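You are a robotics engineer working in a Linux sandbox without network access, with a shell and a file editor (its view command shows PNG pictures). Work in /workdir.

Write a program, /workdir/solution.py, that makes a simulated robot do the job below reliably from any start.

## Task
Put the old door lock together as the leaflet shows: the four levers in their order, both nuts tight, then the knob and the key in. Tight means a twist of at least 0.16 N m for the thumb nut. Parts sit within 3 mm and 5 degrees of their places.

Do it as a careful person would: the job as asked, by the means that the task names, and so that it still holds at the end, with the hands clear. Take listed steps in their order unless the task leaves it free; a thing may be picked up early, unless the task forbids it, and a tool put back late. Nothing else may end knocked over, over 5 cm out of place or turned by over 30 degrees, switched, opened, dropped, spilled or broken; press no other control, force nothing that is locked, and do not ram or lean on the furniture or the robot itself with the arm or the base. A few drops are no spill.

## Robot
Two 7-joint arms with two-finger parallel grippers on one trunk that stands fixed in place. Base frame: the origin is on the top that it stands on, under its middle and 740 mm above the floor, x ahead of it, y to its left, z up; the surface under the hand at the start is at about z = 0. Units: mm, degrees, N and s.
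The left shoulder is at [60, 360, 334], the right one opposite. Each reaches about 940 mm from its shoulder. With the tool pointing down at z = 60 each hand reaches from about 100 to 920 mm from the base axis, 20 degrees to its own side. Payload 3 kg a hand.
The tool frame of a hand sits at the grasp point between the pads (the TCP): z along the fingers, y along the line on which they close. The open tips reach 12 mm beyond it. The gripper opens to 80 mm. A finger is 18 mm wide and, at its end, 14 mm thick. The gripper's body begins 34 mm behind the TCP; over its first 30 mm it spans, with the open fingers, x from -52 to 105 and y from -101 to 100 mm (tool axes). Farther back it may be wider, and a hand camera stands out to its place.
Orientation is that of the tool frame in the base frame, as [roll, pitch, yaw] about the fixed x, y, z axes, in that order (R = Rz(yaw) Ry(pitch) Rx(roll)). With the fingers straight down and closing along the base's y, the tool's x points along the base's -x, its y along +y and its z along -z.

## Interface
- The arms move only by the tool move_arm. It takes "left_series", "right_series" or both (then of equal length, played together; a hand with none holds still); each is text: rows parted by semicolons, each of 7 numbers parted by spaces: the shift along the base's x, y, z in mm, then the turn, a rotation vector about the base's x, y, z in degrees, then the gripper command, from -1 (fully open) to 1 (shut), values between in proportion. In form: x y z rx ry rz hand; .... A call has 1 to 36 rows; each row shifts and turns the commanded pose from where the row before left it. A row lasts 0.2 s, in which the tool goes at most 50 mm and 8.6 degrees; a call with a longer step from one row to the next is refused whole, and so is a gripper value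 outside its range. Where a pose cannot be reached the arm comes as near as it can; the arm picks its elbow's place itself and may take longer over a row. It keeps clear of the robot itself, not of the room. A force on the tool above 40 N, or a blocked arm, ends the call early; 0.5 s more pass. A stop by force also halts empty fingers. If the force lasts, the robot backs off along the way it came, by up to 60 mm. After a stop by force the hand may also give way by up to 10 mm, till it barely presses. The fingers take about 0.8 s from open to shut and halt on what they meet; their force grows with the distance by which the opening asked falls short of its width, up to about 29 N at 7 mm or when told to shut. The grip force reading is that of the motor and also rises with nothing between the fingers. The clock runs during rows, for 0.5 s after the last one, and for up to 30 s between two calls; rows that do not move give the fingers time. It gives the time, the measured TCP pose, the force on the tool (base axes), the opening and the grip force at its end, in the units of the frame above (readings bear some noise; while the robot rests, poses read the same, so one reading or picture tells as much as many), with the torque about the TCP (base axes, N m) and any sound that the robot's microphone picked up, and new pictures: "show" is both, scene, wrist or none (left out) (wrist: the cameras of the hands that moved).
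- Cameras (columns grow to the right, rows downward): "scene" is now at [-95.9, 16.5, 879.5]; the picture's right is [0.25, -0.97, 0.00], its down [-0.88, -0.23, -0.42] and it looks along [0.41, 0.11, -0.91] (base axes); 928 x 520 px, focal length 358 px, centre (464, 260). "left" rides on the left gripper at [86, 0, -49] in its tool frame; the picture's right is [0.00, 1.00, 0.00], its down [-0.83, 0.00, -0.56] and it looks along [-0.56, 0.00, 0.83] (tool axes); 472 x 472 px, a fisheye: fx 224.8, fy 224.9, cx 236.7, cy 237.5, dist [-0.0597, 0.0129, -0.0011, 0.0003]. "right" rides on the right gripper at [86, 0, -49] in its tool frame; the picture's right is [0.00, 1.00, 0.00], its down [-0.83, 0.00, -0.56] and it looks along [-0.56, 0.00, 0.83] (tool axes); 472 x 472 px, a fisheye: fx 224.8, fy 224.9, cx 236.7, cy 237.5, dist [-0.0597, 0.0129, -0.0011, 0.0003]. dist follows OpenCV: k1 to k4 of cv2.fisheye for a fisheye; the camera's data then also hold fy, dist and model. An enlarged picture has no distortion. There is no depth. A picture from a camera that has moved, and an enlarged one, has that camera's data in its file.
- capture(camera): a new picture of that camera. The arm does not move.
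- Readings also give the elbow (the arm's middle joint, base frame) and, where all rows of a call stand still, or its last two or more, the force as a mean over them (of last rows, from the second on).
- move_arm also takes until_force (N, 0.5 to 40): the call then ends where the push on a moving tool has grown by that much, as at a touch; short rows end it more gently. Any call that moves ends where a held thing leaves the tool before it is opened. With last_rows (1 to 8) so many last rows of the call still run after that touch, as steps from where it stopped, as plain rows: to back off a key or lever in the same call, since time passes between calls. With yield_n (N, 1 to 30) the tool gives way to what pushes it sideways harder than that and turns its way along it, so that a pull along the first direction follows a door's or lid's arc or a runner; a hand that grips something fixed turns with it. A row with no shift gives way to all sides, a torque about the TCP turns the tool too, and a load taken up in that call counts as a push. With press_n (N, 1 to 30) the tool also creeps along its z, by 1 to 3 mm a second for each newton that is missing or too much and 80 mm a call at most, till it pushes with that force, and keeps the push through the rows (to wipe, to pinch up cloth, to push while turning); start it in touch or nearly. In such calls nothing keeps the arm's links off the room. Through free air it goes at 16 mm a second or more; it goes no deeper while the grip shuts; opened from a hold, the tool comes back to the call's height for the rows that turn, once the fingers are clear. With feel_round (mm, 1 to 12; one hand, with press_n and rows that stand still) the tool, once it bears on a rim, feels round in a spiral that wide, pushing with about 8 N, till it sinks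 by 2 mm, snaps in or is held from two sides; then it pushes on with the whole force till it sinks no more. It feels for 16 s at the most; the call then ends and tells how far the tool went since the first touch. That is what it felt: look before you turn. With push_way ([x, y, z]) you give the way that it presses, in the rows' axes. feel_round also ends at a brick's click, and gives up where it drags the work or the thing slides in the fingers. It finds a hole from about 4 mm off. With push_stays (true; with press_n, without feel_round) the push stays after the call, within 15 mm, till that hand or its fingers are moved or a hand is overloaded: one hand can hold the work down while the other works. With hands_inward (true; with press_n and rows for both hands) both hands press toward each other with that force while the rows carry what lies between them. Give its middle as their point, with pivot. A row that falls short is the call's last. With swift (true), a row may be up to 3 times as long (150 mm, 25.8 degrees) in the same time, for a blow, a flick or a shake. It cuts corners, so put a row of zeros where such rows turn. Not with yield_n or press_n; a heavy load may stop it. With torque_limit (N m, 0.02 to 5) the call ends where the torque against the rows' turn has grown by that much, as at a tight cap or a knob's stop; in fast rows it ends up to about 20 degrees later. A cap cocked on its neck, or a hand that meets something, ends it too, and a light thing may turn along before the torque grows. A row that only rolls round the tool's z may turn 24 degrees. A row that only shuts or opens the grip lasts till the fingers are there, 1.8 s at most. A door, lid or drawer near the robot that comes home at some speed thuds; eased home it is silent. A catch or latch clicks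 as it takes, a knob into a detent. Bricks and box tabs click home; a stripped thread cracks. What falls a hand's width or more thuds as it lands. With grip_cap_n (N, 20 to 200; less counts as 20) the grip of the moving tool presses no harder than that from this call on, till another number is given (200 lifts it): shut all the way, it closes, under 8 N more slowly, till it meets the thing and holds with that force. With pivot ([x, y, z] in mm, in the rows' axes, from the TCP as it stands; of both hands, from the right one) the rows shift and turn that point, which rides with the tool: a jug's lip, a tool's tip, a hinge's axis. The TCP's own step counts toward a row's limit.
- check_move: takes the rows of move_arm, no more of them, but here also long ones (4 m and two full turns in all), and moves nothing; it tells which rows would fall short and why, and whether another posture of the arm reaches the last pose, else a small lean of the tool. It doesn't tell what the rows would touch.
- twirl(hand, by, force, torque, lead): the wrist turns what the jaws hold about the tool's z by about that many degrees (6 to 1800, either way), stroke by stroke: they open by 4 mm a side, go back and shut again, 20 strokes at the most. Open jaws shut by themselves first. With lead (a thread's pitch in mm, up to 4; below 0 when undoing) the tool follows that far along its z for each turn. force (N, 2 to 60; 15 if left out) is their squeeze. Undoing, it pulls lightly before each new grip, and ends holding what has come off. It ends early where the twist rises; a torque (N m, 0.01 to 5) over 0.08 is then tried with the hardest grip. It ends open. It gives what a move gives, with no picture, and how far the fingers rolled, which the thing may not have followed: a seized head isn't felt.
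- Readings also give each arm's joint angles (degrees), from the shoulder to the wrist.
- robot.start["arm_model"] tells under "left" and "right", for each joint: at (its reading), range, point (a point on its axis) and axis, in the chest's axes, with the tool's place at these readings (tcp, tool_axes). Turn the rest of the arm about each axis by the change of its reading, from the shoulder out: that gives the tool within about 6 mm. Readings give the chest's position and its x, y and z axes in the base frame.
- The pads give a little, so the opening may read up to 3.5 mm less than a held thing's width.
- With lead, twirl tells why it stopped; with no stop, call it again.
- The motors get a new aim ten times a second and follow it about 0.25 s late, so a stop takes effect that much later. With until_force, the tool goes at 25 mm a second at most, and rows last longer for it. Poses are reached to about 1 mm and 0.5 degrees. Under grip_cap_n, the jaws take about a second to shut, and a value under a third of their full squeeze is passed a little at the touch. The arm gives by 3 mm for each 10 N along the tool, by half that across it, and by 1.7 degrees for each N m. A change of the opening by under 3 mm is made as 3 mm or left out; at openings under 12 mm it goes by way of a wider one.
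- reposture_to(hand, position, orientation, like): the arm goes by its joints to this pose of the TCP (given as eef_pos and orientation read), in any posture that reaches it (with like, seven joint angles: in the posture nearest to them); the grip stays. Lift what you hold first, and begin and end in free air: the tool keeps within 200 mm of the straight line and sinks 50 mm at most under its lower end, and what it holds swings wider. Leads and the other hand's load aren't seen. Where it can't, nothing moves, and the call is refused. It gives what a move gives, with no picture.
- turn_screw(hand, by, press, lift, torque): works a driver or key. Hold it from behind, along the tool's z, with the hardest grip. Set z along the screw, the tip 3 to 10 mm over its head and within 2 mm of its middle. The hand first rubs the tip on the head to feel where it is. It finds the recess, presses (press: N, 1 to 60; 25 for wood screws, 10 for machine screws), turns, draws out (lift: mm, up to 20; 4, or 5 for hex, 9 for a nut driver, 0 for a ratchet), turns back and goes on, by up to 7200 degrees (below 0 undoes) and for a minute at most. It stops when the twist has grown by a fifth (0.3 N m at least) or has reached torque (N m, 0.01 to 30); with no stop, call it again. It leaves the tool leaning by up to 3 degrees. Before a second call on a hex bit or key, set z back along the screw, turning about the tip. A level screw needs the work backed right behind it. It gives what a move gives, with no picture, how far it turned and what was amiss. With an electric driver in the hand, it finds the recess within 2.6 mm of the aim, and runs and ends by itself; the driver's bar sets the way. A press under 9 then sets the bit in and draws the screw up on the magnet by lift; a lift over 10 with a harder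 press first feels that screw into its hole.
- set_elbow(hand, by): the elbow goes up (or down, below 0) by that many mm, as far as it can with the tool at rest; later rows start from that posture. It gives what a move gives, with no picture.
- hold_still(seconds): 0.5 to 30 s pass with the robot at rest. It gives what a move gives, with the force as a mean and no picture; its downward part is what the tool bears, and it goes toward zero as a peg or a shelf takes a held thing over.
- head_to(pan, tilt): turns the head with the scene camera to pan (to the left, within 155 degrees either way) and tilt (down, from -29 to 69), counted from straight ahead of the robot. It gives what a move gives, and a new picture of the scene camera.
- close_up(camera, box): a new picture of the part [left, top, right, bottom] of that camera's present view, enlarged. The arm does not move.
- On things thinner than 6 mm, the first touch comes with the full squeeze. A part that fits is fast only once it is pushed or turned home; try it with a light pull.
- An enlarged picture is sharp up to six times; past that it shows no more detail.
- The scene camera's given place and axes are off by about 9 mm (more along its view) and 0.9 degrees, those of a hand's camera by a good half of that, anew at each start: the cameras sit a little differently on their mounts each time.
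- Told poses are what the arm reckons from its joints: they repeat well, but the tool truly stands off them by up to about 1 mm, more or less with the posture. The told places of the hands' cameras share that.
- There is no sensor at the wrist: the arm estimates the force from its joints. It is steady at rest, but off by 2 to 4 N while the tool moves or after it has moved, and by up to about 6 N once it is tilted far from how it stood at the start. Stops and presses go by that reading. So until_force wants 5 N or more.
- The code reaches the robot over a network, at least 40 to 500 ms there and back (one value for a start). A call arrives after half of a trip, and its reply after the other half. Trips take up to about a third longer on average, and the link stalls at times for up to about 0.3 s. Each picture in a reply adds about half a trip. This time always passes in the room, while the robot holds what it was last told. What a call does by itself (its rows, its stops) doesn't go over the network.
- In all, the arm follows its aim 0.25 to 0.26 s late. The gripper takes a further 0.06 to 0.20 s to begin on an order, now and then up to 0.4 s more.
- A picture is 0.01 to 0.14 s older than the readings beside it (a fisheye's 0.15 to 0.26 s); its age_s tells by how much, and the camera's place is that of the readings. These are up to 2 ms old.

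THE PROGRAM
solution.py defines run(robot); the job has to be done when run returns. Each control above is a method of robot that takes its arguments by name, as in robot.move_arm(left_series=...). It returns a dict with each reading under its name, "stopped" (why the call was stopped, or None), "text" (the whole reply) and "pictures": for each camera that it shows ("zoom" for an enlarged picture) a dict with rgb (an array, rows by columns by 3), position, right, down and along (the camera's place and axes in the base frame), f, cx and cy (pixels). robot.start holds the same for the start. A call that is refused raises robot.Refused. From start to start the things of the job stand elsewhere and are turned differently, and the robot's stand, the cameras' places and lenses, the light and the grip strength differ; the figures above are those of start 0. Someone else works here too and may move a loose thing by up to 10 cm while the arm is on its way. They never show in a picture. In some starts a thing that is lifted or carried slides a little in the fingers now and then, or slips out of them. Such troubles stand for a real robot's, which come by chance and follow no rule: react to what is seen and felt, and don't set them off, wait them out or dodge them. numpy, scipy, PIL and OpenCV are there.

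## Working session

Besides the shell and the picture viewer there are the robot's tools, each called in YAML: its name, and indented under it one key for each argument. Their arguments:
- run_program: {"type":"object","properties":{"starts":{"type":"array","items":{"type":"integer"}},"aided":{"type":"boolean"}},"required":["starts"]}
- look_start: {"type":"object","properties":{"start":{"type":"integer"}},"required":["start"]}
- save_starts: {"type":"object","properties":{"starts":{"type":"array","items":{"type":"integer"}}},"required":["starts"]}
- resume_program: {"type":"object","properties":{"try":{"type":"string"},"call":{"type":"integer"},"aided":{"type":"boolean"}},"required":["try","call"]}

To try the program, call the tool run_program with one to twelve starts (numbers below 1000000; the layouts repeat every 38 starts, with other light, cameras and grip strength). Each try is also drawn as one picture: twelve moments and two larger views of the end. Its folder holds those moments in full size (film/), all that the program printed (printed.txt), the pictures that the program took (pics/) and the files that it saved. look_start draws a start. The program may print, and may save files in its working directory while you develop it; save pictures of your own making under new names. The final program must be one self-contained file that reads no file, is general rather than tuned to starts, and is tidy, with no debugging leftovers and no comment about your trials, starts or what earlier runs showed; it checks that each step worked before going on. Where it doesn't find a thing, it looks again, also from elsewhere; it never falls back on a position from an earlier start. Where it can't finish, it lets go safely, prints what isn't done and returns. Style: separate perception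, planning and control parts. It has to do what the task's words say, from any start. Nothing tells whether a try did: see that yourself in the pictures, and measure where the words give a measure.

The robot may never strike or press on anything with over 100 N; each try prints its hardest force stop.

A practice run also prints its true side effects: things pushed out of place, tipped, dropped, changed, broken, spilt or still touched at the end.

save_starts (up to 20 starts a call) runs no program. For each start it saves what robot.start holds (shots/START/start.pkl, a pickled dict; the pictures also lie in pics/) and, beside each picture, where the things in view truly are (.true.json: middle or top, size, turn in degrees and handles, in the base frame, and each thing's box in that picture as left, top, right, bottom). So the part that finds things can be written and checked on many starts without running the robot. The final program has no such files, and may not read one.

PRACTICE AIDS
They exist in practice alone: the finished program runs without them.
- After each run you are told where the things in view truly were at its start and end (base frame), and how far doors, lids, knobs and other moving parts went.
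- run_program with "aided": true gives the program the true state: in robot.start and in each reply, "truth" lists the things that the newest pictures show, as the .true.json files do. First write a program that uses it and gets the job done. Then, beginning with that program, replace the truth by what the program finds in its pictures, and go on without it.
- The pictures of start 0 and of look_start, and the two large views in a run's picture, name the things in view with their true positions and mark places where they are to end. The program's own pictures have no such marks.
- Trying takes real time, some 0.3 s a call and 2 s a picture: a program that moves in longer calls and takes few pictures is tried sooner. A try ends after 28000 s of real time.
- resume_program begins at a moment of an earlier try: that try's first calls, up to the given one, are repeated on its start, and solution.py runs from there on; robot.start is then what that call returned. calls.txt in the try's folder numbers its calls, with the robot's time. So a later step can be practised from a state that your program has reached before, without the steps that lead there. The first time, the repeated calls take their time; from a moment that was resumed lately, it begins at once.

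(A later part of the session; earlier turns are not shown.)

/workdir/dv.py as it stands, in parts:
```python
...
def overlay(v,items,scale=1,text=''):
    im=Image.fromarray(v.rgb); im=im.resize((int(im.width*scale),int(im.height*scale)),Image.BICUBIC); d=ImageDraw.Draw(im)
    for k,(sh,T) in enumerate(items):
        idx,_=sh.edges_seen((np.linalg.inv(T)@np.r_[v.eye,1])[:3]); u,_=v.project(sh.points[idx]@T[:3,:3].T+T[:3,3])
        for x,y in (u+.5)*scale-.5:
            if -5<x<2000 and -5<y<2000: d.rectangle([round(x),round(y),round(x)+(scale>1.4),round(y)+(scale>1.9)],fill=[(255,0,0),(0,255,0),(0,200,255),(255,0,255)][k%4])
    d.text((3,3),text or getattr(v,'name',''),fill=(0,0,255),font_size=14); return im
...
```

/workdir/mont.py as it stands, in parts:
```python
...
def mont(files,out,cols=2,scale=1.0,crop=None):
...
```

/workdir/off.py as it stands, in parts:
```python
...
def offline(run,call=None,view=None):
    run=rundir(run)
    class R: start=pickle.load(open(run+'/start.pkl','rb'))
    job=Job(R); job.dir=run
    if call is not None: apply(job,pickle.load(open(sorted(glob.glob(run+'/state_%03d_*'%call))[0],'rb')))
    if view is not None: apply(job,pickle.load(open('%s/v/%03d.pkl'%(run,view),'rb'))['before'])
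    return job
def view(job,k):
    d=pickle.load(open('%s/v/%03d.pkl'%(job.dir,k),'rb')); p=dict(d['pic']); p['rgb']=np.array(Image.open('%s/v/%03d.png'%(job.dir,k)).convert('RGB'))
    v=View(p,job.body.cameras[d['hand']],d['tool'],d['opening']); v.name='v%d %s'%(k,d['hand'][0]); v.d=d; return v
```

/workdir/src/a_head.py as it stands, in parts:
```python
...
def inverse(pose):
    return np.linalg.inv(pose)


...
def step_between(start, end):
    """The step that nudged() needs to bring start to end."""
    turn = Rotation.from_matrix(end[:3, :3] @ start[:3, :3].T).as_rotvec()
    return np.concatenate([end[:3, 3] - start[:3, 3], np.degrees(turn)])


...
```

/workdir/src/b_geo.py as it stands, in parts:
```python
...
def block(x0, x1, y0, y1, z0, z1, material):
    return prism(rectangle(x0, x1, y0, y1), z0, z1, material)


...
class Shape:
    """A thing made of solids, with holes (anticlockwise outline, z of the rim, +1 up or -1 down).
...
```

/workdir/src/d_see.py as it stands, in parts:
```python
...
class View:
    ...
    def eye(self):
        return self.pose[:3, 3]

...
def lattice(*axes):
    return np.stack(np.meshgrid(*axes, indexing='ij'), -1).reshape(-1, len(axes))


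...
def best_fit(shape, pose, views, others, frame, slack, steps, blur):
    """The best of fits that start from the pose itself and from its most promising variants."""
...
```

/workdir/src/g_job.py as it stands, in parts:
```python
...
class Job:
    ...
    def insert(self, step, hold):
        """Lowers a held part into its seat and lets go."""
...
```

```bash
cd /workdir; cat src/d_see.py
```

```text
# ---------------------------------------------------------------------------------------------
# Perception
# ---------------------------------------------------------------------------------------------

def camera_pose(picture):
    pose = shift(*picture['position'])
    axes = np.column_stack([picture['right'], picture['down'], picture['along']])
    pose[:3, :3] = Rotation.from_matrix(axes).as_matrix()
    return pose


class Camera:
    """A hand's fisheye camera, with the correction that its told place needs."""
    WIDEST = 1.25

    def __init__(self, hand, picture, tool):
        self.hand = hand
        self.told = inverse(tool) @ camera_pose(picture)
        self.correction = np.eye(4)
        self.matrix = np.array([[picture['f'], 0, picture['cx']], [0, picture['fy'], picture['cy']], [0, 0, 1.0]])
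        self.bend = np.array(picture['dist'], float)

    @property
    def mount(self):
        return self.told @ self.correction

    def box(self, tool, points, margin):
        """The part of the fisheye picture whose enlargement shows the points and a margin round them."""
        seen = carry(inverse(tool @ self.mount), points)
        depth = np.maximum(seen[:, 2:], 20)
        low, high = ((seen[:, :2] - margin) / depth).min(0), ((seen[:, :2] + margin) / depth).max(0)
        low, high = np.clip([low, high], -self.WIDEST, self.WIDEST)
        half = max((high - low).max() / 2, 0.16)
        middle = np.clip((low + high) / 2, half - self.WIDEST, self.WIDEST - half)
        wanted = np.concatenate([middle - half, middle + half])

        def miss(box):
            corners = cv2.fisheye.undistortPoints(rectangle(*box[[0, 2, 1, 3]])[None], self.matrix, self.bend)[0]
            return np.concatenate([corners.min(0), corners.max(0)]) - wanted

        first = cv2.fisheye.distortPoints(wanted.reshape(1, 2, 2), self.matrix, self.bend).ravel()
        return [int(round(value)) for value in least_squares(miss, first).x]


def soft_step(values, start, end):
    return np.clip((values - start) / (end - start), 0, 1)


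def tints(rgb, blur):
    """How bright, how yellow and how ruddy each pixel is."""
    red, green, blue = np.moveaxis(np.log(cv2.GaussianBlur(rgb.astype(np.float32), (0, 0), blur) + 4), -1, 0)
    return green, green - blue, red - green - 0.3 * (green - blue)


def likeness(rgb):
    """For each material, how much each pixel looks like it, from 0 to 255."""
    bright, yellow, ruddy = tints(rgb, 0.7)
    grey, golden, copper = 1 - soft_step(yellow, 0.17, 0.3), soft_step(yellow, 0.48, 0.68), soft_step(ruddy, 0.22, 0.35)
    wood = (1 - grey) * (1 - golden) * (1 - copper)
    light = bright - np.median(bright[wood > 0.5] if np.mean(wood > 0.5) > 0.05 else bright)
    maps = {'brass': golden * (1 - copper), 'copper': copper, 'wood': wood, 'paper': grey,
            'steel': grey * soft_step(light, -0.75, -0.45), 'white': grey * soft_step(light, -0.45, -0.15),
            'black': grey * soft_step(light, -0.3, -0.6), 'hole': soft_step(light, -0.6, -1.0),
            'iron': soft_step(yellow, 0.22, 0.08) * soft_step(light, 0.1, -0.2),
            'mirror': np.maximum(grey, 0.6 * wood) * soft_step(light, -1.0, -0.7)}
    return {material: (255 * alike).astype(np.uint8) for material, alike in maps.items()}


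class View:
    """An enlarged picture, with the pose and the opening of the gripper that took it."""
    DIRECTIONS = 8

    def __init__(self, picture, camera, tool, opening):
        self.camera, self.tool, self.gripper = camera, tool, gripper_shape(round(opening))
        self.told = camera_pose(picture)
        self.focal = picture['f']
        self.centre = np.array([picture['cx'], picture['cy']]) - 0.5
        self.rgb = np.asarray(picture['rgb'])
        self.size = np.array(self.rgb.shape[1::-1])
        self.lab = cv2.GaussianBlur(cv2.cvtColor(self.rgb.astype(np.float32) / 255, cv2.COLOR_RGB2Lab), (0, 0), 0.8)
        self.faint = 0.6 + np.median(norm(np.diff(self.lab, axis=0)))
        self._spread_edges = {}

    @property
    def pose(self):
        return self.told @ self.camera.correction

    @property
    def eye(self):
        return self.pose[:3, 3]

    def project(self, points):
        """The pixels of points and their depths."""
        seen = carry(inverse(self.pose), points)
        depth = np.maximum(seen[..., 2], 1.0)
        return self.centre + self.focal * seen[..., :2] / depth[..., None], depth

    def inside(self, pixels):
        return np.all((pixels > 3) & (pixels < self.size - 4), -1)

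    def shows(self, points, others):
        """Which points lie in the picture, hidden neither by the gripper nor by other things."""
        shown = self.inside(self.project(points)[0])
        for shape, pose in [(self.gripper, self.tool)] + [(thing.shape, thing.pose) for thing in others]:
            local, eye = carry(inverse(pose), points), carry(inverse(pose), self.eye)
            near = shown & (norm(np.cross(unit(local - eye), shape.middle - eye)) < shape.radius)
            if near.any():
                shown[near] = ~shape.hides(local[near], eye)
        return shown

    def open_pixels(self, others):
        """An image that is 255 where the picture shows the table's plane and nothing hides it."""
        pixels = lattice(np.arange(self.size[1] // 4), np.arange(self.size[0] // 4))[:, ::-1] * 4 + 1.5
        rays = raised((pixels - self.centre) / self.focal, 1) @ self.pose[:3, :3].T
        shown = self.shows(self.eye - rays * self.eye[2] / np.minimum(rays[:, 2:], -0.05), others)
        return cv2.resize(255 * shown.astype(np.uint8).reshape(self.size[::-1] // 4), tuple(self.size))

    def look_up(self, image, pixels, *layers):
        column, row = np.moveaxis(np.clip(np.round(pixels), 0, self.size - 1).astype(int), -1, 0)
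        return image[(*layers, row, column)] / 255

    def colours(self):
        return likeness(self.rgb)

    def edges(self):
        """For each direction, how clearly an edge runs that way through each pixel."""
        down, right = np.gradient(self.lab, axis=(0, 1))
        difference, product = np.sum(right ** 2 - down ** 2, -1), np.sum(right * down, -1)
        power = np.hypot(difference, 2 * product)
        along = np.arctan2(2 * product, difference) / 2 + np.pi / 2
        clear = 255 * power / (power + (1.6 * self.faint) ** 2)
        return [(clear * np.cos(along - k * np.pi / self.DIRECTIONS) ** 16).astype(np.uint8)
                for k in range(self.DIRECTIONS)]

    def edges_within(self, spread):
        if spread not in self._spread_edges:
            disc = cv2.getStructuringElement(cv2.MORPH_ELLIPSE, (2 * spread + 1,) * 2)
            self._spread_edges[spread] = np.array([cv2.blur(cv2.dilate(layer, disc), (spread | 1,) * 2)
                                                   for layer in self.edges])
        return self._spread_edges[spread]


Edges = namedtuple('Edges', 'points normals offsets weights shares pixel')


def shown_edges(view, shape, pose, others):
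    seen, _ = shape.edges_seen(carry(inverse(pose), view.eye))
    return seen[view.shows(carry(pose, shape.points[seen]), others)]


def find_edges(view, shape, pose, seen, reach):
    """For the shape's edge points, how far along their normals (base frame) the picture's edges lie."""
    points, tangents = carry(pose, shape.points[seen]), shape.tangents[seen] @ pose[:3, :3].T
    pixels, depth = view.project(points)
    normals = np.cross(unit(points - view.eye), tangents)
    shares, normals = shape.shares[seen] * norm(normals), unit(normals)
    along = unit(view.project(points + 0.1 * tangents)[0] - pixels)
    across = along[:, ::-1] * [-1, 1]
    scale = np.sum((view.project(points + 0.1 * normals)[0] - pixels) * across, 1) / 0.1
    scale = np.where(np.abs(scale) < 1e-3, 1e-3, scale)
    width = max(reach * np.median(np.abs(scale)), 2.0)
    steps = np.arange(-np.ceil(width) - 1.5, np.ceil(width) + 1.6, 0.5)
    profile = 0
    for aside in (-2, 0, 2):
        grid = ((pixels + aside * along)[:, None] + steps[:, None] * across[:, None]).astype(np.float32)
        profile += cv2.remap(view.lab, grid[..., 0], grid[..., 1], cv2.INTER_LINEAR,
                             borderMode=cv2.BORDER_REPLICATE) / 3
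    slope, steps = norm(profile[:, 2:] - profile[:, :-2]), steps[2:-2]
    before, here, after = slope[:, :-2], slope[:, 1:-1], slope[:, 2:]
    appeal = (here > before) * (here >= after) * here / (here + 2 * view.faint) * np.exp(-(steps / width) ** 2)
    best = np.arange(len(seen)), appeal.argmax(1)
    before, here, after, found = before[best], here[best], after[best], appeal[best] > 0
    offsets = steps[best[1]] + found * 0.25 * (before - after) / np.minimum(before - 2 * here + after, -1e-6)
    weights = found * here ** 2 / (here ** 2 + view.faint ** 2)
    return Edges(points, normals, offsets / scale, weights, shares, np.median(depth) / view.focal)


def fit(shape, pose, views, others, slack, reach, frame=None):
    """The pose near the given one in which the shape's edges lie on those of the views.

    slack tells how far it may have shifted along and turned about the axes of a frame (if none is
    given, those of the base at the shape's middle); reach is how far off its edges may lie."""
    if frame is None:
        frame = shift(*carry(pose, shape.middle))
    start, step = inverse(frame) @ pose, np.zeros(6)
    reaches = [*np.geomspace(max(reach, 0.6), 0.6, 3 + int(2 * np.log(1 + reach))), 0.5]
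    for count, reach in enumerate(reaches):
        if count % 3 == 0:
            sights = [(view, shown_edges(view, shape, pose, others)) for view in views]
        moved = frame @ nudged(np.eye(4), step)
        stiffness = np.diag(1 / np.square(slack))
        pull = -stiffness @ step
        for view, seen in sights:
            if len(seen) > 5:
                edges = find_edges(view, shape, pose, seen, reach)
                doubt = 0.1 + 0.3 * edges.pixel
                weights = edges.weights * edges.shares / (1 + (edges.offsets / (0.3 * reach + doubt / 2)) ** 2) ** 2
                weights *= min(1, 60 / edges.shares.sum()) / doubt ** 2
                torque = np.radians(np.cross(edges.points - moved[:3, 3], edges.normals))
                rates = np.hstack([edges.normals @ frame[:3, :3], torque @ frame[:3, :3]])
                stiffness += rates.T @ (rates * weights[:, None])
                pull += rates.T @ (edges.offsets * weights)
        step += np.linalg.solve(stiffness, pull)
        pose = frame @ nudged(np.eye(4), step) @ start
    return pose


def merit(edges, colours):
    return edges * (0.25 + 0.75 * colours)


def support(shape, pose, view, others):
    """How well a view bears out a pose, from 0 to 1, and which share of the shape it shows."""
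    eye = carry(inverse(pose), view.eye)
    seen, skin = shown_edges(view, shape, pose, others), shape.skin_seen(eye)
    if len(seen) < 8 or not len(skin):
        return 0.0, 0.0
    edges = find_edges(view, shape, pose, seen, 0.6)
    close = np.exp(-(edges.offsets / (0.3 + edges.pixel)) ** 2)
    points = carry(pose, shape.skin[skin])
    shown = view.shows(points, others)
    pixels, materials = view.project(points[shown])[0], shape.skin_materials[skin][shown]
    colours = sum(view.look_up(view.colours[material], pixels[materials == material]).sum()
                  for material in set(materials))
    return merit(np.average(edges.weights * close, weights=edges.shares), colours / max(shown.sum(), 1)), shown.mean()


@functools.lru_cache(maxsize=4096)
def samples_seen(shape, offset):
    """48 edge points and a few points on the faces that show from an eye so far off the shape's middle."""
    eye = shape.middle + offset
    seen, _ = shape.edges_seen(eye)
    lengths = np.cumsum(shape.shares[seen] * norm(np.cross(unit(shape.points[seen] - eye), shape.tangents[seen])))
    return seen[np.searchsorted(lengths, (np.arange(48) + 0.5) / 48 * lengths[-1])], thinned(shape.skin_seen(eye), 32)


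def rough_ratings(shape, poses, view, blur):
    """A quick rating of many poses, which forgives `blur` mm."""
    middles = carry(poses, shape.middle)
    pixels, depth = view.project(middles)
    ratings = np.zeros((len(poses), 2))
    within = np.flatnonzero(view.inside(pixels))
    if not len(within):
        return ratings[:, 0]
    maps = view.edges_within(max(1, round(blur * view.focal / np.median(depth[within]))))
    eyes = np.einsum('nji,nj->ni', poses[within, :3, :3], view.eye - middles[within])
    aspects = np.round(3 * unit(eyes)).astype(int) @ [1, 8, 64]
    grain = 2 ** np.round(np.log2(np.median(depth[within]) / 4))
    for aspect in np.unique(aspects):
        group = within[aspects == aspect]
        seen, skin = samples_seen(shape, tuple(np.round(eyes[aspects == aspect].mean(0) / grain) * grain))
        points = np.concatenate([shape.points[seen], shape.points[seen] + shape.tangents[seen], shape.skin[skin]])
        on_edge, ahead, on_skin = np.split(view.project(carry(poses[group], points))[0], [48, 96], axis=1)
        run = ahead - on_edge
        layers = np.round(np.arctan2(run[..., 1], run[..., 0]) / np.pi * view.DIRECTIONS).astype(int) % view.DIRECTIONS
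        ratings[group, 0] = np.where(view.inside(on_edge), view.look_up(maps, on_edge, layers), 0.3).mean(1)
        for material in set(shape.skin_materials[skin]):
            spots = on_skin[:, shape.skin_materials[skin] == material]
            alike = np.where(view.inside(spots), view.look_up(view.colours[material], spots), 0.5)
            ratings[group, 1] += alike.sum(1) / len(skin)
    return merit(*ratings.T)


def belief(shape, pose, views, others):
    """How well the views from the two best places bear out a pose; one that shows little of it counts less."""
    scores = {}
    for view in views:
        score, shown = support(shape, pose, view, others)
        if shown > 0.25:
            place = tuple(np.round(view.tool[:3, 3]))
            scores[place] = max(scores.get(place, 0), score * soft_step(shown, -0.2, 0.6))
    return np.mean(sorted(scores.values())[-2:]) if scores else 0.0


def sunk_into(shape, pose, others):
    """Whether a shape in this pose would be deep in the table or in other things."""
    points = carry(pose, thinned(shape.skin - 1.2 * shape.skin_normals, 60))
    inside = points[:, 2] < -4
    for thing in others:
        inside |= thing.shape.distance(carry(inverse(thing.pose), points)) < -0.5
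    return inside.mean() > 0.2


def lattice(*axes):
    return np.stack(np.meshgrid(*axes, indexing='ij'), -1).reshape(-1, len(axes))


def variants(pose, frame, steps):
    """The pose after each of some steps (shift and turn) that are given in a frame."""
    moves = np.tile(np.eye(4), (len(steps), 1, 1))
    moves[:, :3, :3] = Rotation.from_rotvec(np.radians(steps[:, 3:])).as_matrix()
    moves[:, :3, 3] = steps[:, :3]
    return frame @ moves @ inverse(frame) @ pose


def distinct(shape, poses, ratings, count, apart):
    """The best rated poses, leaving out those that lie close to a better one."""
    order = np.argsort(-ratings)[:3000]
    marks = carry(poses[order], thinned(shape.corners, 8))
    chosen, left = [], np.arange(len(order))
    while len(left) and len(chosen) < count:
        chosen.append(order[left[0]])
        left = left[norm(marks[left] - marks[left[0]]).max(1) > apart]
    return chosen


def telling_points(shape, rest):
    """A few points on top of a lying shape whose colours set it off from wood, the most telling first."""
    skin = shape.skin_seen(carry(inverse(rest), 1000 * Z))
    skin = skin[shape.skin_materials[skin] != 'wood']
    if not len(skin):
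        return []
    points, materials = carry(rest, shape.skin[skin]), shape.skin_materials[skin]
    main = 'brass' if np.mean(materials == 'brass') > 0.2 else max(set(materials), key=list(materials).count)
    chosen = [np.argmin(norm(points - points[materials == main].mean(0)) + 1000 * (materials != main))]
    middles = 0.85 * points + 0.15 * points.mean(0)
    while len(chosen) < 7:
        chosen.append(norm(points[:, None] - points[chosen]).min(1).argmax())
    chosen[1:] = [norm(points - middles[k]).argmin() for k in chosen[1:]]
    return [(points[k], materials[k]) for k in chosen]


def guesses(kind, view, others, area, rests, step):
    """Poses within an area (x0, x1, y0, y1) in which the view shows the kind's colours."""
    cells = lattice(np.arange(*area[:2], step), np.arange(*area[2:], step), [0])
    angles = np.linspace(0, kind.period, int(np.radians(kind.period) * kind.shape.radius / step) + 1, endpoint=False)
    turns = np.array([yaw(angle) for angle in angles])
    found, likelihoods = [], []
    for rest in rests:
        rest = shift(z=kind.height) @ rest
        marks = telling_points(kind.shape, rest) or [(carry(rest, kind.shape.middle), 'wood')]
        anchor, material = marks[0]
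        pixels = view.project(cells + anchor * Z)[0]
        spots = cells[view.inside(pixels) & (view.look_up(view.colours[material], pixels) > 0.65)]
        spots = spots[view.shows(spots + (anchor[2] + 2) * Z, others)]
        turned = turns if np.allclose(rest[2, 2], 1) else np.concatenate(
            [yaw(angle) @ turns for angle in range(0, 360, kind.period)])
        turned = turned @ shift(*-anchor[:2]) @ rest
        likely = np.zeros((len(spots), len(turned)))
        for point, material in marks:
            pixels = view.project(spots[:, None] + carry(turned @ inverse(rest), point))[0]
            likely += np.where(view.inside(pixels), view.look_up(view.colours[material], pixels), 0.5) / len(marks)
        spot, turn = np.nonzero(likely > 0.5)
        best = np.argsort(-likely[spot, turn])[:40000]
        poses = turned[turn[best]]
        poses[:, :3, 3] += spots[spot[best]]
        found.append(poses)
        likelihoods.append(likely[spot[best], turn[best]])
    return np.concatenate(found)[np.argsort(-np.concatenate(likelihoods))[:40000]]


def polished(kind, pose, view, views, others, step):
    """The poses that a guess from one view leads to, when it is made to fit that view and then all views."""
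    shape = kind.shape
    fine = np.linspace(-0.8, 0.8, 5) * step
    poses = variants(pose, shift(*carry(pose, shape.middle)),
                     lattice(fine, fine, [0], [0], [0], np.degrees(fine / shape.radius)))
    pose = poses[rough_ratings(shape, poses, view, step / 3).argmax()]
    if kind.loose:
        sight = unit(view.eye - carry(pose, shape.middle))
        poses = np.array([shift(*sight * by) @ pose for by in np.arange(-20, 36, 1.5) / max(sight[2], 0.5)])
        poses = poses[carry(poses, shape.corners)[..., 2].min(1) > -3]
        pose = poses[sum(rough_ratings(shape, poses, other, step / 3) for other in views).argmax()]
    poses = [pose]
    if kind.leans:
        frame = shift(*carry(pose, shape.middle)) @ yaw(heading(pose))
        tilted = np.concatenate([shift(*sight * by) @ variants(pose, frame, lattice(
            [0], [0], [0], range(-30, 31, 10), range(-20, 21, 4), [0])) for by in range(-12, 13, 3)])
        poses.append(tilted[sum(rough_ratings(shape, tilted, other, step / 3) for other in views).argmax()])
    return [fit(shape, pose, views, others, kind.slack, step) for pose in poses]


def search(kind, views, others, area, rests, count=5):
    """The poses that a thing of this kind most likely has, as (belief, pose)."""
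    step = np.clip(kind.shape.radius / 13, 2.5, 12)
    poses, ratings, sources = [], [], []
    for view in views:
        guessed = guesses(kind, view, others, area, rests, step)
        rated = rough_ratings(kind.shape, guessed, view, 0.6 * step)
        for k in distinct(kind.shape, guessed, rated, 2 * count, 3 * step):
            if not sunk_into(kind.shape, guessed[k], others):
                poses.append(guessed[k])
                ratings.append(rated[k])
                sources.append(view)
    found = []
    for k in distinct(kind.shape, np.array(poses), np.array(ratings), count, 2 * step) if poses else ():
        near = [view for view in views if view.inside(view.project(carry(poses[k], kind.shape.middle))[0])]
        found += [(belief(kind.shape, pose, near, others), pose)
                  for pose in polished(kind, poses[k], sources[k], near, others, step)
                  if not sunk_into(kind.shape, pose, others)]
    return found


def best_fit(shape, pose, views, others, frame, slack, steps, blur):
    """The best of fits that start from the pose itself and from its most promising variants."""
    poses = variants(pose, frame, steps)
    ratings = sum(rough_ratings(shape, poses, view, blur) for view in views)
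    starts = [(pose, 1.0, 1.04)] + [(poses[k], 1.5 * blur, 1.0) for k in distinct(shape, poses, ratings, 2, 2 * blur)]
    fits = [(fit(shape, start, views, others, slack, reach, frame), favour) for start, reach, favour in starts]
    return max(((favour * belief(shape, pose, views, others), pose) for pose, favour in fits), key=lambda item: item[0])


def table_extent(views, others):
    """The rectangle (x0, x1, y0, y1) round the table top: where the views show the tint of the wood ahead."""
    xs, ys = np.arange(-200, 1000, 10), np.arange(-1000, 1001, 10)
    cells = lattice(xs, ys, [0])
    ahead = np.all(np.abs(cells[:, :2] - [300, 0]) < [200, 400], 1)
    alike, seen = np.zeros((2, len(cells)))
    for view in views:
        pixels, shown = view.project(cells)[0], view.shows(cells, others)
        tint = 255 * view.look_up(np.dstack(tints(view.rgb, 2)[1:]), pixels)
        sample = shown & ahead & (view.look_up(view.colours['wood'], pixels) > 0.5)
        if sample.sum() > 300:
            alike += shown & (norm(tint - np.median(tint[sample], 0)) < 0.11)
            seen += shown
    gain = ((alike - 0.25 * seen) / np.maximum(seen, 1)).reshape(len(xs), len(ys))

    def best_run(values):
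        sums = np.concatenate([[0], np.cumsum(values)])
        return slice(*np.unravel_index(np.triu(sums - sums[:, None]).argmax(), (len(sums),) * 2))

    columns = best_run(gain[(xs > 100) & (xs < 500)].sum(0))
    rows = best_run(gain[:, columns].sum(1))
    return (*xs[rows][[0, -1]], *ys[columns][[0, -1]])


def find_leaflet(views, area, others):
    """The leaflet's pose, by where paper borders on wood along its front sheet; and how clearly it does."""
    foot = [(x, 0, 0, -1) for x in np.linspace(-195, 195, 12)]
    sides = [(side * 210, up, side, 0) for side in (1, -1) for up in np.linspace(20, 130, 6)]
    border = np.array(foot + sides)
    pose, ranges = yaw(-90), [np.arange(*area[:2], 20), np.arange(*area[2:], 20), range(-40, 41, 5)]
    for gap in (16, 7, 3):
        poses = np.array([yaw(angle) @ shift(*-pose[:3, 3]) @ pose for angle in ranges[2]])
        places = pose[:3, 3] + lattice(*ranges[:2], [0])
        contrast, seen = np.zeros((2, len(places), len(poses), len(border)), np.float32)
        for view in views:
            paper, wood = view.colours['paper'], view.colours['wood']
            shown = view.open_pixels(others)
            for k, turned in enumerate(poses):
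                inner, outer = (view.project(places[:, None] + carry(turned @ LEAFLET_FACE, raised(
                    border[:, :2] + side * gap * border[:, 2:], 0)))[0] for side in (-1, 1))
                both = view.look_up(shown, inner) * view.look_up(shown, outer)
                contrast[:, k] += both * view.look_up(paper, inner) * view.look_up(wood, outer)
                seen[:, k] += both
        ratings = (contrast / (seen + 0.3)).mean(-1)
        place, turn = np.unravel_index(ratings.argmax(), ratings.shape)
        pose = shift(*places[place]) @ poses[turn]
        ranges = [np.linspace(-1.5, 1.5, 9) * gap] * 2 + [np.linspace(-0.4, 0.4, 9) * gap]
    return min(2 * ratings.max(), 1), pose


def calibrate(cameras, sightings, pose):
    """Corrects the cameras' mounts so that their sightings (view, pose) of a level thing agree."""
    relative = [(view, inverse(view.pose) @ seen) for view, seen in sightings]

    def unpack(values):
        thing, *mounts = values.reshape(-1, 6)
        return nudged(pose, thing), {camera: nudged(np.eye(4), mount) for camera, mount in zip(cameras, mounts)}

    def misfit(values):
        thing, corrections = unpack(values)
        misses = [step_between(thing, view.told @ corrections[view.camera] @ seen) / [0.6, 0.6, 0.6, 0.3, 0.3, 0.2]
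                  for view, seen in relative]
        slack = [30, 30, 0.3, 0.1, 0.1, 5] + [6, 6, 6, 0.7, 0.7, 0.7] * len(cameras)
        return np.concatenate([*misses, values / slack])

    pose, corrections = unpack(least_squares(misfit, np.zeros(6 + 6 * len(cameras)), loss='soft_l1').x)
    for camera, correction in corrections.items():
        camera.correction = correction
    return pose
```

```bash
cd /workdir; cat devtail.py resume.py build.py off.py lg.sh t2.py t3.py dv.py ed.py
```

```text
# ---- development only ----
import os as _os, pickle as _pickle, time as _time
np.set_printoptions(suppress=True, linewidth=220, precision=2)
_D = {'calls': 0, 'views': 0, 't0': _time.time()}
def _f(a):
    if isinstance(a, np.ndarray) and a.shape == (4, 4):
        e = Rotation.from_matrix(a[:3, :3]).as_euler('xyz', degrees=True)
        return '<%.1f %.1f %.1f | %.1f %.1f %.1f>' % (*a[:3, 3], *e)
    if isinstance(a, (float, np.floating)): return '%.2f' % a
    return str(a)
def log(*a):
    with open('log.txt', 'a') as f: f.write('[%d v%d %ds] ' % (_D['calls'], _D['views'], _time.time() - _D['t0']) + ' '.join(map(_f, a)) + '\n')
def watch(job):
    body, scene = job.body, job.scene
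    _D.update(body=body, scene=scene, job=job); _os.makedirs('v', exist_ok=True)
    _pickle.dump({k: v for k, v in body.robot.start.items() if k != 'truth'}, open('start.pkl', 'wb'))
def snapshot():
    b, s = _D['body'], _D['scene']
    return dict(poses={n: t.pose for n, t in s.things.items()}, corr={h: c.correction for h, c in b.cameras.items()}, lock=[t.name for t in s.lock],
                loads={h: (t.name, g) for h, (t, g) in b.loads.items()}, commands=dict(b.commands), calls=_D['calls'], gaps=dict(b.gaps),
                table=s.table, inspected={n: t.inspected for n, t in s.things.items()}, to_do=[t.name for t in _D['job'].to_do],
                state={k: v for k, v in b.state.items() if k not in ('pictures', 'truth', 'arm_model')})
def mark(name):
    _pickle.dump(snapshot(), open('state_%03d_%s.pkl' % (_D['calls'], name.replace(' ', '_')), 'wb')); log('=====', name)
_call = Body.call
def _logged_call(self, control, **arguments):
    if control != 'close_up' and _D.get('pending'):
        for k in _D.pop('pending'): _pickle.dump(snapshot(), open('v/%03d.after' % k, 'wb'))
    _D['calls'] += 1
    try: reply = _call(self, control, **arguments)
    except Slip as e: log('SLIP', e, self.state['stopped']); raise
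    except Trouble as e: log('REFUSED', e, str(arguments)[:400], self.state['left_joint angles'], self.state['right_joint angles']); _D['calls'] -= 1; raise
    if reply.get('stopped'): log('stopped', control, reply['stopped'])
    with open('replies.txt', 'a') as f: f.write('#%d %s %s\n%s\n' % (_D['calls'], control, str(arguments)[:300], reply['text'][:2500].split('truth')[0]))
    if control == 'close_up':
        p = dict(reply['pictures']['zoom']); cv2.imwrite('v/%03d.png' % _D['views'], np.asarray(p.pop('rgb'))[..., ::-1])
        h = arguments['camera']
        _pickle.dump(dict(pic=p, hand=h, tool=self.tool(h), opening=self.opening(h), before=snapshot(), truth=reply.get('truth')), open('v/%03d.pkl' % _D['views'], 'wb'))
        _D.setdefault('pending', []).append(_D['views']); _D['views'] += 1
    return reply
Body.call = _logged_call
_run = run
def _unplain(o):
    if isinstance(o, dict): return np.array(o['__a']) if '__a' in o else {k: _unplain(v) for k, v in o.items()}
    return [_unplain(v) for v in o] if isinstance(o, list) else o
def _resumed(robot):
    import base64
    st, start = _unplain(_pickle.loads(base64.b64decode(_SAVED)))
    class R:
        def __getattr__(self, k): return start if k == 'start' else getattr(robot, k)
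    job = Job(R()); b, s = job.body, job.scene
    b.state = {**b.state, **st['state'], **robot.start}
    for n, p in st['poses'].items(): s[n].pose = p; s[n].inspected = st['inspected'][n]
    for h, c in st['corr'].items(): b.cameras[h].correction = c
    s.lock = [s[n] for n in st['lock']]; s.table = st['table']
    b.loads = {h: (s[n], g) for h, (n, g) in st['loads'].items()}; b.commands = st['commands']; b.gaps = st['gaps']
    job.to_do = [t for t in STEPS if t.name in st['to_do']]; _D['calls'] = st['calls']
    job.lookout.explore = lambda: None
    return job
def run(robot):
    try:
        if '_SAVED' in globals(): globals().get('experiment', Job.run)(_resumed(robot))
        else: _run(robot)
    except Exception:
        import traceback; log(traceback.format_exc()); print(traceback.format_exc()[-700:])
    mark('end')
# resume.py RUN CALL [extra.py]: builds a dev solution that goes on from the state saved at that call
import sys,glob,pickle,base64,os,subprocess
run=glob.glob('runs/'+sys.argv[1]+'*')[0]; f=sorted(glob.glob(run+'/state_%03d_*'%int(sys.argv[2])))[0]
st=pickle.load(open(f,'rb')); start=pickle.load(open(run+'/start.pkl','rb'))
for p in start['pictures'].values(): p.pop('rgb',None)
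def plain(o):
    import numpy as np
    if isinstance(o,np.ndarray): return {'__a':o.tolist()}
    if isinstance(o,np.generic): return o.item()
    if isinstance(o,dict): return {k:plain(v) for k,v in o.items()}
    if isinstance(o,(list,tuple)): return [plain(v) for v in o]
    return o
open('/tmp/res_extra.py','w').write('\n_SAVED = %r\n'%base64.b64encode(pickle.dumps(plain((st,start)))).decode())
subprocess.run(['python3','build.py','/tmp/res_extra.py']+sys.argv[3:]); print(run,f)
import sys,re
from dv import source
s=source()
if len(sys.argv)>1 and sys.argv[1]=='final':
    s=''.join(l for l in s.splitlines(True) if not l.rstrip().endswith('#dev'))
else:
    s+=open('devtail.py').read()
    for extra in sys.argv[1:]: s+=open(extra).read()
compile(s,'solution.py','exec'); open('solution.py','w').write(s); print(len(s.splitlines()),'lines')
# offline job from a saved state: from off import *; job=offline('016',119)
from dv import *
exec(compile(source(),'sol','exec'))
def _f(a):
    if isinstance(a, np.ndarray) and a.shape == (4, 4):
        e = Rotation.from_matrix(a[:3, :3]).as_euler('xyz', degrees=True)
        return '<%.1f %.1f %.1f | %.1f %.1f %.1f>' % (*a[:3, 3], *e)
    if isinstance(a, (float, np.floating)): return '%.2f' % a
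    return str(a)
def log(*a): print(*map(_f,a))
def mark(*a): pass
def watch(*a): pass
def rundir(run): return glob.glob('runs/'+run+'*')[0] if not run.startswith('runs') else run
def apply(job,st):
    b,s=job.body,job.scene
    b.state={**b.state,**st['state']}
    for n,p in st['poses'].items():
        if n in s.things: s[n].pose=p; s[n].inspected=st['inspected'][n]
    for h,c in st['corr'].items(): b.cameras[h].correction=c
    s.lock=[s[n] for n in st['lock']]; s.table=st['table']
    b.loads={h:(s[n],g) for h,(n,g) in st['loads'].items()}; b.commands=st['commands']; b.gaps=st['gaps']
    job.to_do=[t for t in STEPS if t.name in st['to_do']]
def offline(run,call=None,view=None):
    run=rundir(run)
    class R: start=pickle.load(open(run+'/start.pkl','rb'))
    job=Job(R); job.dir=run
    if call is not None: apply(job,pickle.load(open(sorted(glob.glob(run+'/state_%03d_*'%call))[0],'rb')))
    if view is not None: apply(job,pickle.load(open('%s/v/%03d.pkl'%(run,view),'rb'))['before'])
    return job
def view(job,k):
    d=pickle.load(open('%s/v/%03d.pkl'%(job.dir,k),'rb')); p=dict(d['pic']); p['rgb']=np.array(Image.open('%s/v/%03d.png'%(job.dir,k)).convert('RGB'))
    v=View(p,job.body.cameras[d['hand']],d['tool'],d['opening']); v.name='v%d %s'%(k,d['hand'][0]); v.d=d; return v
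#!/bin/bash
# lg.sh RUN [from-pattern]: compact log
f=$(ls -d runs/$1*)/log.txt
sed -n "/${2:-.}/,\$p" $f | grep -v -E 'force on the tool changed|approach 22|settled|= hover' | sed -E 's/ +/ /g; s/\[ /[/g; s/ ([0-9]+)s\]/]/' | cut -c1-${3:-170}
# planner over the true layouts
from off import *
import sys
job=offline('016',119); P=job.planner; S=job.scene; B=job.body
for h in HANDS:
    B.state[h+'_joint angles']=list(P.parks[h][1])
def layout(s):
    for t in S.things.values():
        if t.name!='robot': t.pose=None
    S.lock=[S['case'],S['jig']]; nuts=['first nut','second nut']; odd={}
    for n,t in truth_of(s):
        c=np.array(t['centre'],float); a=t['yaw']
        if n=='nut':
            if not nuts: continue
            n=nuts.pop(0)
        th=S[n]
        p=shift(*c)@yaw(a)@shift(*-th.shape.middle)
        if n=='case': p[2,3]=12; p[:2,3]=c[:2]; S.put(th,p); continue
        if n=='leaflet': p=shift(*c[:2])@yaw(a)
        elif abs(p[2,3]-th.kind.height)<2 : p[2,3]=th.kind.height
        elif n=='key' and abs(p[2,3]-5)<2: p[2,3]=5
        else: odd[n]=(round(p[2,3]),t['tilt'])
        th.pose=p
    low=S['case'].pose[:2,3]; S.table=(low[0]-410,low[0]+430,low[1]-650,low[1]+650)
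    return odd
if __name__=='__main__':
  for s in map(int,sys.argv[1:]):
    odd=layout(s); out=[]; t0=time.time()
    for step in STEPS:
        th=S[step.name]
        if th.pose is None: out.append(step.name+':missing'); th.pose=job.seats(step)[0]; S.lock.append(th); continue
        takes,spare=P.takes(th)
        if not takes: r='NOGRIP'+str(th.pose[:2,3].round())
        else:
            try:
                plan=P.plan(th,takes,shift(z=step.drop)@job.seats(step),4 if 'nut' in step.name else 50)
                r='' if plan.where=='seat' and plan.hold.cost<8 else '%s%.0f'%(plan.where,plan.hold.cost)
            except Trouble as e: r='NOPLAN'
        if r: out.append(step.name+':'+r)
        th.pose=job.seats(step)[0]; S.lock.append(th)
    print(s,odd,' | '.join(out),'%.0fs'%(time.time()-t0),flush=True)
from t2 import *
def diag(s,name,where='take'):
    layout(s)
    for step in STEPS:
        if step.name==name: break
        th=S[step.name]; th.pose=job.seats(step)[0]; S.lock.append(th)
    th=S[name]; print('--',s,name,where,_f2(th.pose),'leaflet',_f2(S['leaflet'].pose),'case',_f2(S['case'].pose))
    for pose in ([th.pose] if where=='take' else job.seats(step)):
      for hand in HANDS:
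        mine=[o for o in P.offers(th) if o.hand==hand]; sp=SEAT_SPARE
        tools=pose@np.array([o.grip for o in mine]); op=np.array([o.width+2*sp for o in mine]); sl=180-lean(tools)
        ok=(sl<62)&(gripper_height(tools,op)>0.3); room=P.room(hand,th)
        tools=tools[ok]; op=op[ok]; m=room.gripper_margin(tools,op)
        block={}
        for o in S.others(th):
            mo=gripper_clearance(tools,op,carry(o.pose,thinned(o.shape.cloud,3000)))
            if (mo<0.4).any(): block[o.name]=int((mo<0.4).sum())
        t2=tools[m>0.4]; arm=P.arms[hand]; reach=np.zeros(len(t2),bool); mar=np.full(len(t2),-99.)
        for sw in (0,40,-40,80,-80):
            if len(t2):
                q,r=arm.solve(t2,arm.first_guess(t2,sw)); reach|=r; mar=np.maximum(mar,np.where(r,room.margin(arm.balls(q),Arm.BALL_RADII),-99))
        n3=np.isfinite(P.stances(hand,t2,room,(STANDOFF*Z,-STANDOFF*t2[:,:3,2]))[1]).sum() if len(t2) else 0
        print(hand,'low ok',ok.sum(),'best margin %.1f'%m.max(initial=-99),block,'clear',len(t2),'reach',reach.sum(),'arm margin %.0f'%mar.max(initial=-99),'final',n3)
from off import _f as _f2
if __name__=='__main__':
  for a in sys.argv[1:]:
    a=a.split(':'); diag(int(a[0]),*a[1:])
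# development helpers over the real sources
import os,pickle,re,time,sys,json,glob
import numpy as np
from PIL import Image,ImageDraw
from mont import mont
np.set_printoptions(suppress=True,linewidth=200,precision=2)
ORDER=['a_head.py','b_geo.py','c_parts.py','d_see.py','d2_scene.py','e_plan.py','f_ctl.py','g_job.py']
def source(*names): return '\n\n'.join(open('/workdir/src/'+n).read().rstrip('\n')+'\n' for n in (names or ORDER) if os.path.exists('/workdir/src/'+n))
def overlay(v,items,scale=1,text=''):
    im=Image.fromarray(v.rgb); im=im.resize((int(im.width*scale),int(im.height*scale)),Image.BICUBIC); d=ImageDraw.Draw(im)
    for k,(sh,T) in enumerate(items):
        idx,_=sh.edges_seen((np.linalg.inv(T)@np.r_[v.eye,1])[:3]); u,_=v.project(sh.points[idx]@T[:3,:3].T+T[:3,3])
        for x,y in (u+.5)*scale-.5:
            if -5<x<2000 and -5<y<2000: d.rectangle([round(x),round(y),round(x)+(scale>1.4),round(y)+(scale>1.9)],fill=[(255,0,0),(0,255,0),(0,200,255),(255,0,255)][k%4])
    d.text((3,3),text or getattr(v,'name',''),fill=(0,0,255),font_size=14); return im
NAMES={'lock case':'case','dead bolt':'dead bolt','latch bolt':'latch','brass follower':'follower','lock cover':'cover','thumb nut':'nut','white door knob':'knob','iron door key':'key','lock parts board':'board','knob block':'key block','leaflet':'leaflet',**{m+' lock lever':m+' lever' for m in('brass','steel','copper','black')}}
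def truth_of(s):
    T={}
    for c in ['scene','right','left']:
        for t in json.load(open(f'/workdir/shots/{s%38}/pics/000_{c}.true.json'))['things']:
            if t['name'] in NAMES: T[(NAMES[t['name']],tuple(t['centre']))]=t
    return [(n,t) for (n,c),t in T.items()]
def sub(f,a,b):
    f='/workdir/src/'+f if '/' not in f and not f.startswith('dev') else f
    s=open(f).read(); assert s.count(a)==1,(f,a,s.count(a)); open(f,'w').write(s.replace(a,b))
```

```bash
cd /workdir; ./lg.sh 021 . 200 | head -40; grep -h "cal " runs/017*/log.txt runs/016*/log.txt | cut -c1-300; grep -h -E "then|plan" runs/018*/log.txt | cut -c1-150 | head -30
```

```text
[192 v0] ===== steel lever
[192 v0] sits? steel lever [-43.08 282.18 -7.44 -0.5 1.3 72.64]
[192 v0] plan steel lever seat right <3.0 0.0 10.3 | 180.0 0.0 0.0> 2.90 3.78 [60.1 62.29 17.62 69.11 -19.31 52.62 -81.86] [57.83 26.55 -0.04 134.94 -0.06 18.44 -32.2 ]
[196 v0] REFUSED reposture_to was refused: it found no way there; nothing moved {'hand': 'right', 'position': [289.35106647354996, 351.5878402288242, 209.35011550530658], 'orientation': [178.811772924
[197 v0] REFUSED reposture_to was refused: it found no way there; nothing moved {'hand': 'right', 'position': [289.3512784267432, 351.58852756396357, 89.35009535183558], 'orientation': [178.8116621277
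[199 v1] track steel lever 0.94 [0.39 2.13 1.79 0.63 -0.55 0.22]
[201 v2] track steel lever 0.97 [-0.23 -0.17 -0.36 0.36 -0.19 0.01]
[203 v2] approach 0 False [-0.18 -0.14 -0.61 0.28 0.16 0.27]
[204 v2] gap 19.00 20
[206 v3] track steel lever 0.51 [-0.93 0.66 0.24 -1.02 0.66 3.67]
[206 v3] track steel lever 0.45 [-10.26 3.44 -5.56 0.52 2.54 -0.18]
[206 v3] track steel lever 0.76 [-0.3 1.78 0.48 -0.02 0.25 0.28]
[206 v3] then table <3.8 -1.7 9.9 | -179.9 -0.2 -0.3> <430.0 260.0 5.0 | 0.0 0.0 30.0>
[209 v4] place 0 227
[210 v5] track steel lever 0.82 [0.82 0.46 -0.18 -0.24 -0.02 -0.06]
[212 v5] set down True <429.5 260.9 1.8 | -0.1 0.0 29.9>
[221 v7] refine steel lever 0.84 <431.3 260.3 -0.2 | -0.9 0.0 29.7> [0.84 0.84 0.78 0.78 0.72 0.71]
[221 v7] sits? steel lever [102.67 191.32 -21.67 -1.03 0.59 119.67]
[221 v7] TROUBLE there is no way to grip the steel lever
[221 v7] sits? steel lever [102.67 191.32 -21.67 -1.03 0.59 119.67]
[221 v7] TROUBLE there is no way to grip the steel lever
[221 v7] sits? steel lever [102.67 191.32 -21.67 -1.03 0.59 119.67]
[221 v7] TROUBLE there is no way to grip the steel lever
[221 v7] sits? steel lever [102.67 191.32 -21.67 -1.03 0.59 119.67]
[221 v7] TROUBLE there is no way to grip the steel lever
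[221 v7] sits? steel lever [102.67 191.32 -21.67 -1.03 0.59 119.67]
[221 v7] TROUBLE there is no way to grip the steel lever
[221 v7] sits? steel lever [102.67 191.32 -21.67 -1.03 0.59 119.67]
[221 v7] TROUBLE there is no way to grip the steel lever
[221 v7] sits? steel lever [102.67 191.32 -21.67 -1.03 0.59 119.67]
[221 v7] TROUBLE there is no way to grip the steel lever
[221 v7] sits? steel lever [102.67 191.32 -21.67 -1.03 0.59 119.67]
[221 v7] TROUBLE there is no way to grip the steel lever
[221 v7] sits? steel lever [102.67 191.32 -21.67 -1.03 0.59 119.67]
[221 v7] TROUBLE there is no way to grip the steel lever
[222 v7] ===== end
[54 v30 96s] cal [0.78 0.82 0.66 0.76 0.64 0.89 0.68 0.88 0.73 0.75] <349.8 50.6 12.0 | 0.0 0.0 -89.8> <2.0 1.6 -6.5 | 0.2 0.1 -0.1> <-2.5 0.4 -0.3 | -0.0 -0.3 0.2>
[54 v30 90s] cal [0.87 0.86 0.72 0.82 0.89 0.87 0.7  0.85 0.72 0.75] <349.0 98.8 12.0 | 0.0 -0.1 -90.2> <0.9 4.3 0.2 | 0.5 -0.1 0.5> <-4.4 -1.6 -4.2 | 0.1 0.3 -0.1>
[130 v0 180s] plan dead bolt seat left <2.0 0.0 16.5 | 180.0 0.0 180.0> 0.93 2.80 [   4.65   24.07    0.92  146.35    1.59    9.19 -159.74] [ 45.67  1
[143 v3 196s] then seat <1.3 0.1 16.8 | 179.7 -0.0 179.6> <327.7 88.5 16.0 | 0.0 0.0 -89.8>
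[160 v9 219s] plan brass lever seat left <5.1 0.0 9.0 | 180.0 -15.0 180.0> 4.39 6.51 [-22.16  11.72   1.45 165.43 -32.22  18.    -6.12] [ 55.05  19.31
[171 v12 232s] then seat <5.2 -0.0 9.0 | -179.8 -15.4 179.8> <328.8 69.1 24.5 | 0.1 0.1 -90.0>
[192 v20 267s] plan steel lever seat right <3.0 0.0 9.2 | 180.0 0.0 0.0> 2.65 3.53 [ 60.13  62.41  17.58  69.05 -19.31  52.55 -81.87] [ 57.83  26.72  
[195 v20 274s] plan steel lever seat right <3.0 0.0 9.2 | 180.0 0.0 180.0> 2.64 5.22 [ 60.13  62.44  17.58  69.   -19.31  52.57  98.12] [  46.34   27.
[196 v20 278s] plan steel lever seat left <-0.6 0.0 12.1 | 180.0 -30.0 180.0> 5.02 8.53 [  2.65  11.67   1.25 164.46 -10.63  34.25  -3.27] [ 61.05  22
[208 v23 291s] then seat <-0.7 0.1 12.6 | -179.7 -30.1 179.8> <328.6 69.0 24.8 | 0.1 0.0 -89.9>
[222 v27 314s] plan steel lever seat left <-5.6 0.0 12.1 | 180.0 -30.0 180.0> 5.41 8.83 [ 16.44  19.11  -0.98 151.89 -10.47  49.04  -8.6 ] [ 60.59  22
[233 v30 327s] then seat <-6.4 0.0 12.5 | -178.9 -30.3 179.1> <328.6 69.0 24.8 | 0.1 0.0 -89.9>
[250 v36 353s] plan copper lever seat left <5.1 0.0 9.0 | 180.0 -15.0 180.0> 1.55 3.66 [-25.23  13.91  -1.66 160.85 -31.66  19.36 -13.22] [ 55.13  18.
[273 v42 383s] plan copper lever seat left <5.1 0.0 9.0 | 180.0 -15.0 180.0> 1.51 3.62 [-25.31  13.64  -1.64 161.11 -29.97  19.09 -13.52] [ 55.13  18.
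[285 v45 397s] then seat <5.0 0.0 9.3 | -179.6 -14.7 179.9> <327.5 69.4 27.8 | 0.3 0.1 -89.7>
[366 v63 555s] plan follower table right <0.0 0.0 23.5 | 180.0 0.0 150.0> 1.81 1.81 [ 62.23  21.68   0.33 149.31   0.64   9.06  73.35] [ 78.09  31.01 
[384 v66 573s] then table <-1.3 -0.2 22.8 | -179.3 -0.2 153.7> <450.0 240.0 0.0 | 0.0 0.0 180.0>
```

```bash
cd /workdir; cat sv.py | head -40; python3 sv.py 021 1,2,3,5 2 0.8
```

```text
# sv.py run first last cols scale [after]: overlays of the scene as known just after each view
from dv import *
exec(compile(source(),'sol','exec'))
S=Scene([(60,360,334),(60,-360,334)])
class Cam:
    def __init__(s): s.correction=np.eye(4)
def load(run,k,cams=None):
    d=pickle.load(open('%s/v/%03d.pkl'%(run,k),'rb')); p=dict(d['pic']); p['rgb']=np.array(Image.open('%s/v/%03d.png'%(run,k)).convert('RGB'))
    if cams is None: c=Cam(); c.correction=d['before']['corr'][d['hand']]
    else: c=cams[d['hand']]
    v=View(p,c,d['tool'],d['opening']); v.name='v%d %s'%(k,d['hand'][0]); v.d=d; return v
def after(run,k):
    v=pickle.load(open('%s/v/%03d.pkl'%(run,k),'rb')); c=v['before']['calls']
    f='%s/v/%03d.after'%(run,k)
    if os.path.exists(f): return pickle.load(open(f,'rb'))
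    return pickle.load(open(sorted(glob.glob(run+'/state_*'))[-1],'rb'))
def setscene(st):
    for n,p in st['poses'].items(): S[n].pose=p
    S.lock=[S[n] for n in st['lock']]
if __name__=='__main__':
    run=glob.glob('runs/'+sys.argv[1]+'*')[0] if not sys.argv[1].startswith('runs') else sys.argv[1]
    ks=[k for r in sys.argv[2].split(',') for k in range(int(r.split('-')[0]),int(r.split('-')[-1])+1)]
    ims=[]; sc=float(sys.argv[4])
    for k in ks:
        v=load(run,k); st=after(run,k); setscene(st); v.camera.correction=st['corr'][v.d['hand']]
        ims.append(overlay(v,[] if len(sys.argv)>5 else [(t.shape,t.pose) for t in S.others(S['robot'],S['jig'])],sc))
    mont(ims,'/tmp/a.png',int(sys.argv[3]),1)
```

View /tmp/a.png

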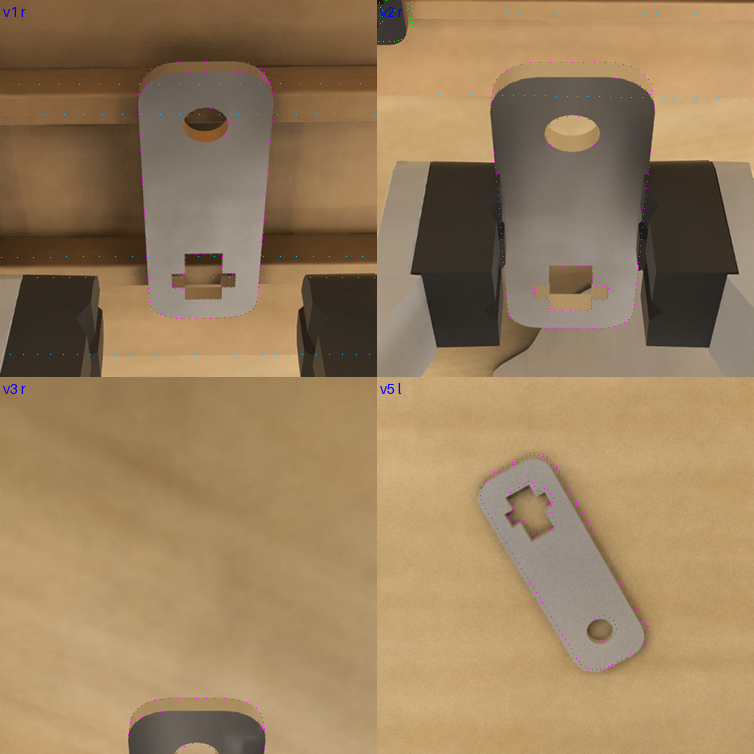

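```bash
cd /workdir; cat > /tmp/f1.py <<'E'
import sys; sys.path.insert(0,'/workdir')
from off import *
def tips(opening):
    return Shape([block(-9.3,9.3,s*(opening/2+0.3),s*(opening/2+15),-6.5,12,'black') for s in (1,-1)],spacing=1.0)
ims=[]
for run,ks in (('021',[0,1,2]),('018',[0,1,2,10,11])):
    for k in ks:
        job=offline(run,view=k); v=view(job,k); sh=tips(v.d['opening'])
        v.gripper=Shape([block(0,1,0,1,-200,-199,'black')])
        span=np.linspace(-3,3,5)
        sc,p=best_fit(sh,v.tool,[v],[],v.tool,(3,3,3,.2,.2,.2),lattice(span,span,span,[0],[0],[0]),1.0)
        print(run,k,v.name,v.d['opening'],round(sc,2),step_between(np.eye(4),inverse(v.tool)@p))
        ims.append(overlay(v,[(sh,p)],0.8))
mont(ims,'/tmp/a.png',4,1)
E
OPENBLAS_NUM_THREADS=1 python3 /tmp/f1.py
```

```text
021 0 v0 r 28.2 0.0 [ 0.  0. -0.  0.  0. -0.]
021 1 v1 r 28.2 0.25 [-3.13 -1.34  0.18  0.37  0.   -0.37]
021 2 v2 r 19.0 0.34 [-4.64 -1.56  2.17  0.06  0.12 -0.09]
018 0 v0 l 13.2 0.0 [ 0.  0.  0. -0. -0.  0.]
018 1 v1 l 13.2 0.33 [-2.87 -0.15 -0.57  0.06 -0.01 -0.08]
018 2 v2 l 4.5 0.3 [-4.38 -0.25  3.51  0.02  0.06  0.04]
018 10 v10 l 28.5 0.37 [-2.6  -0.03 -0.6  -0.15  0.01  0.11]
018 11 v11 l 19.2 0.26 [-2.34  0.    1.66 -0.05 -0.02  0.01]
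```

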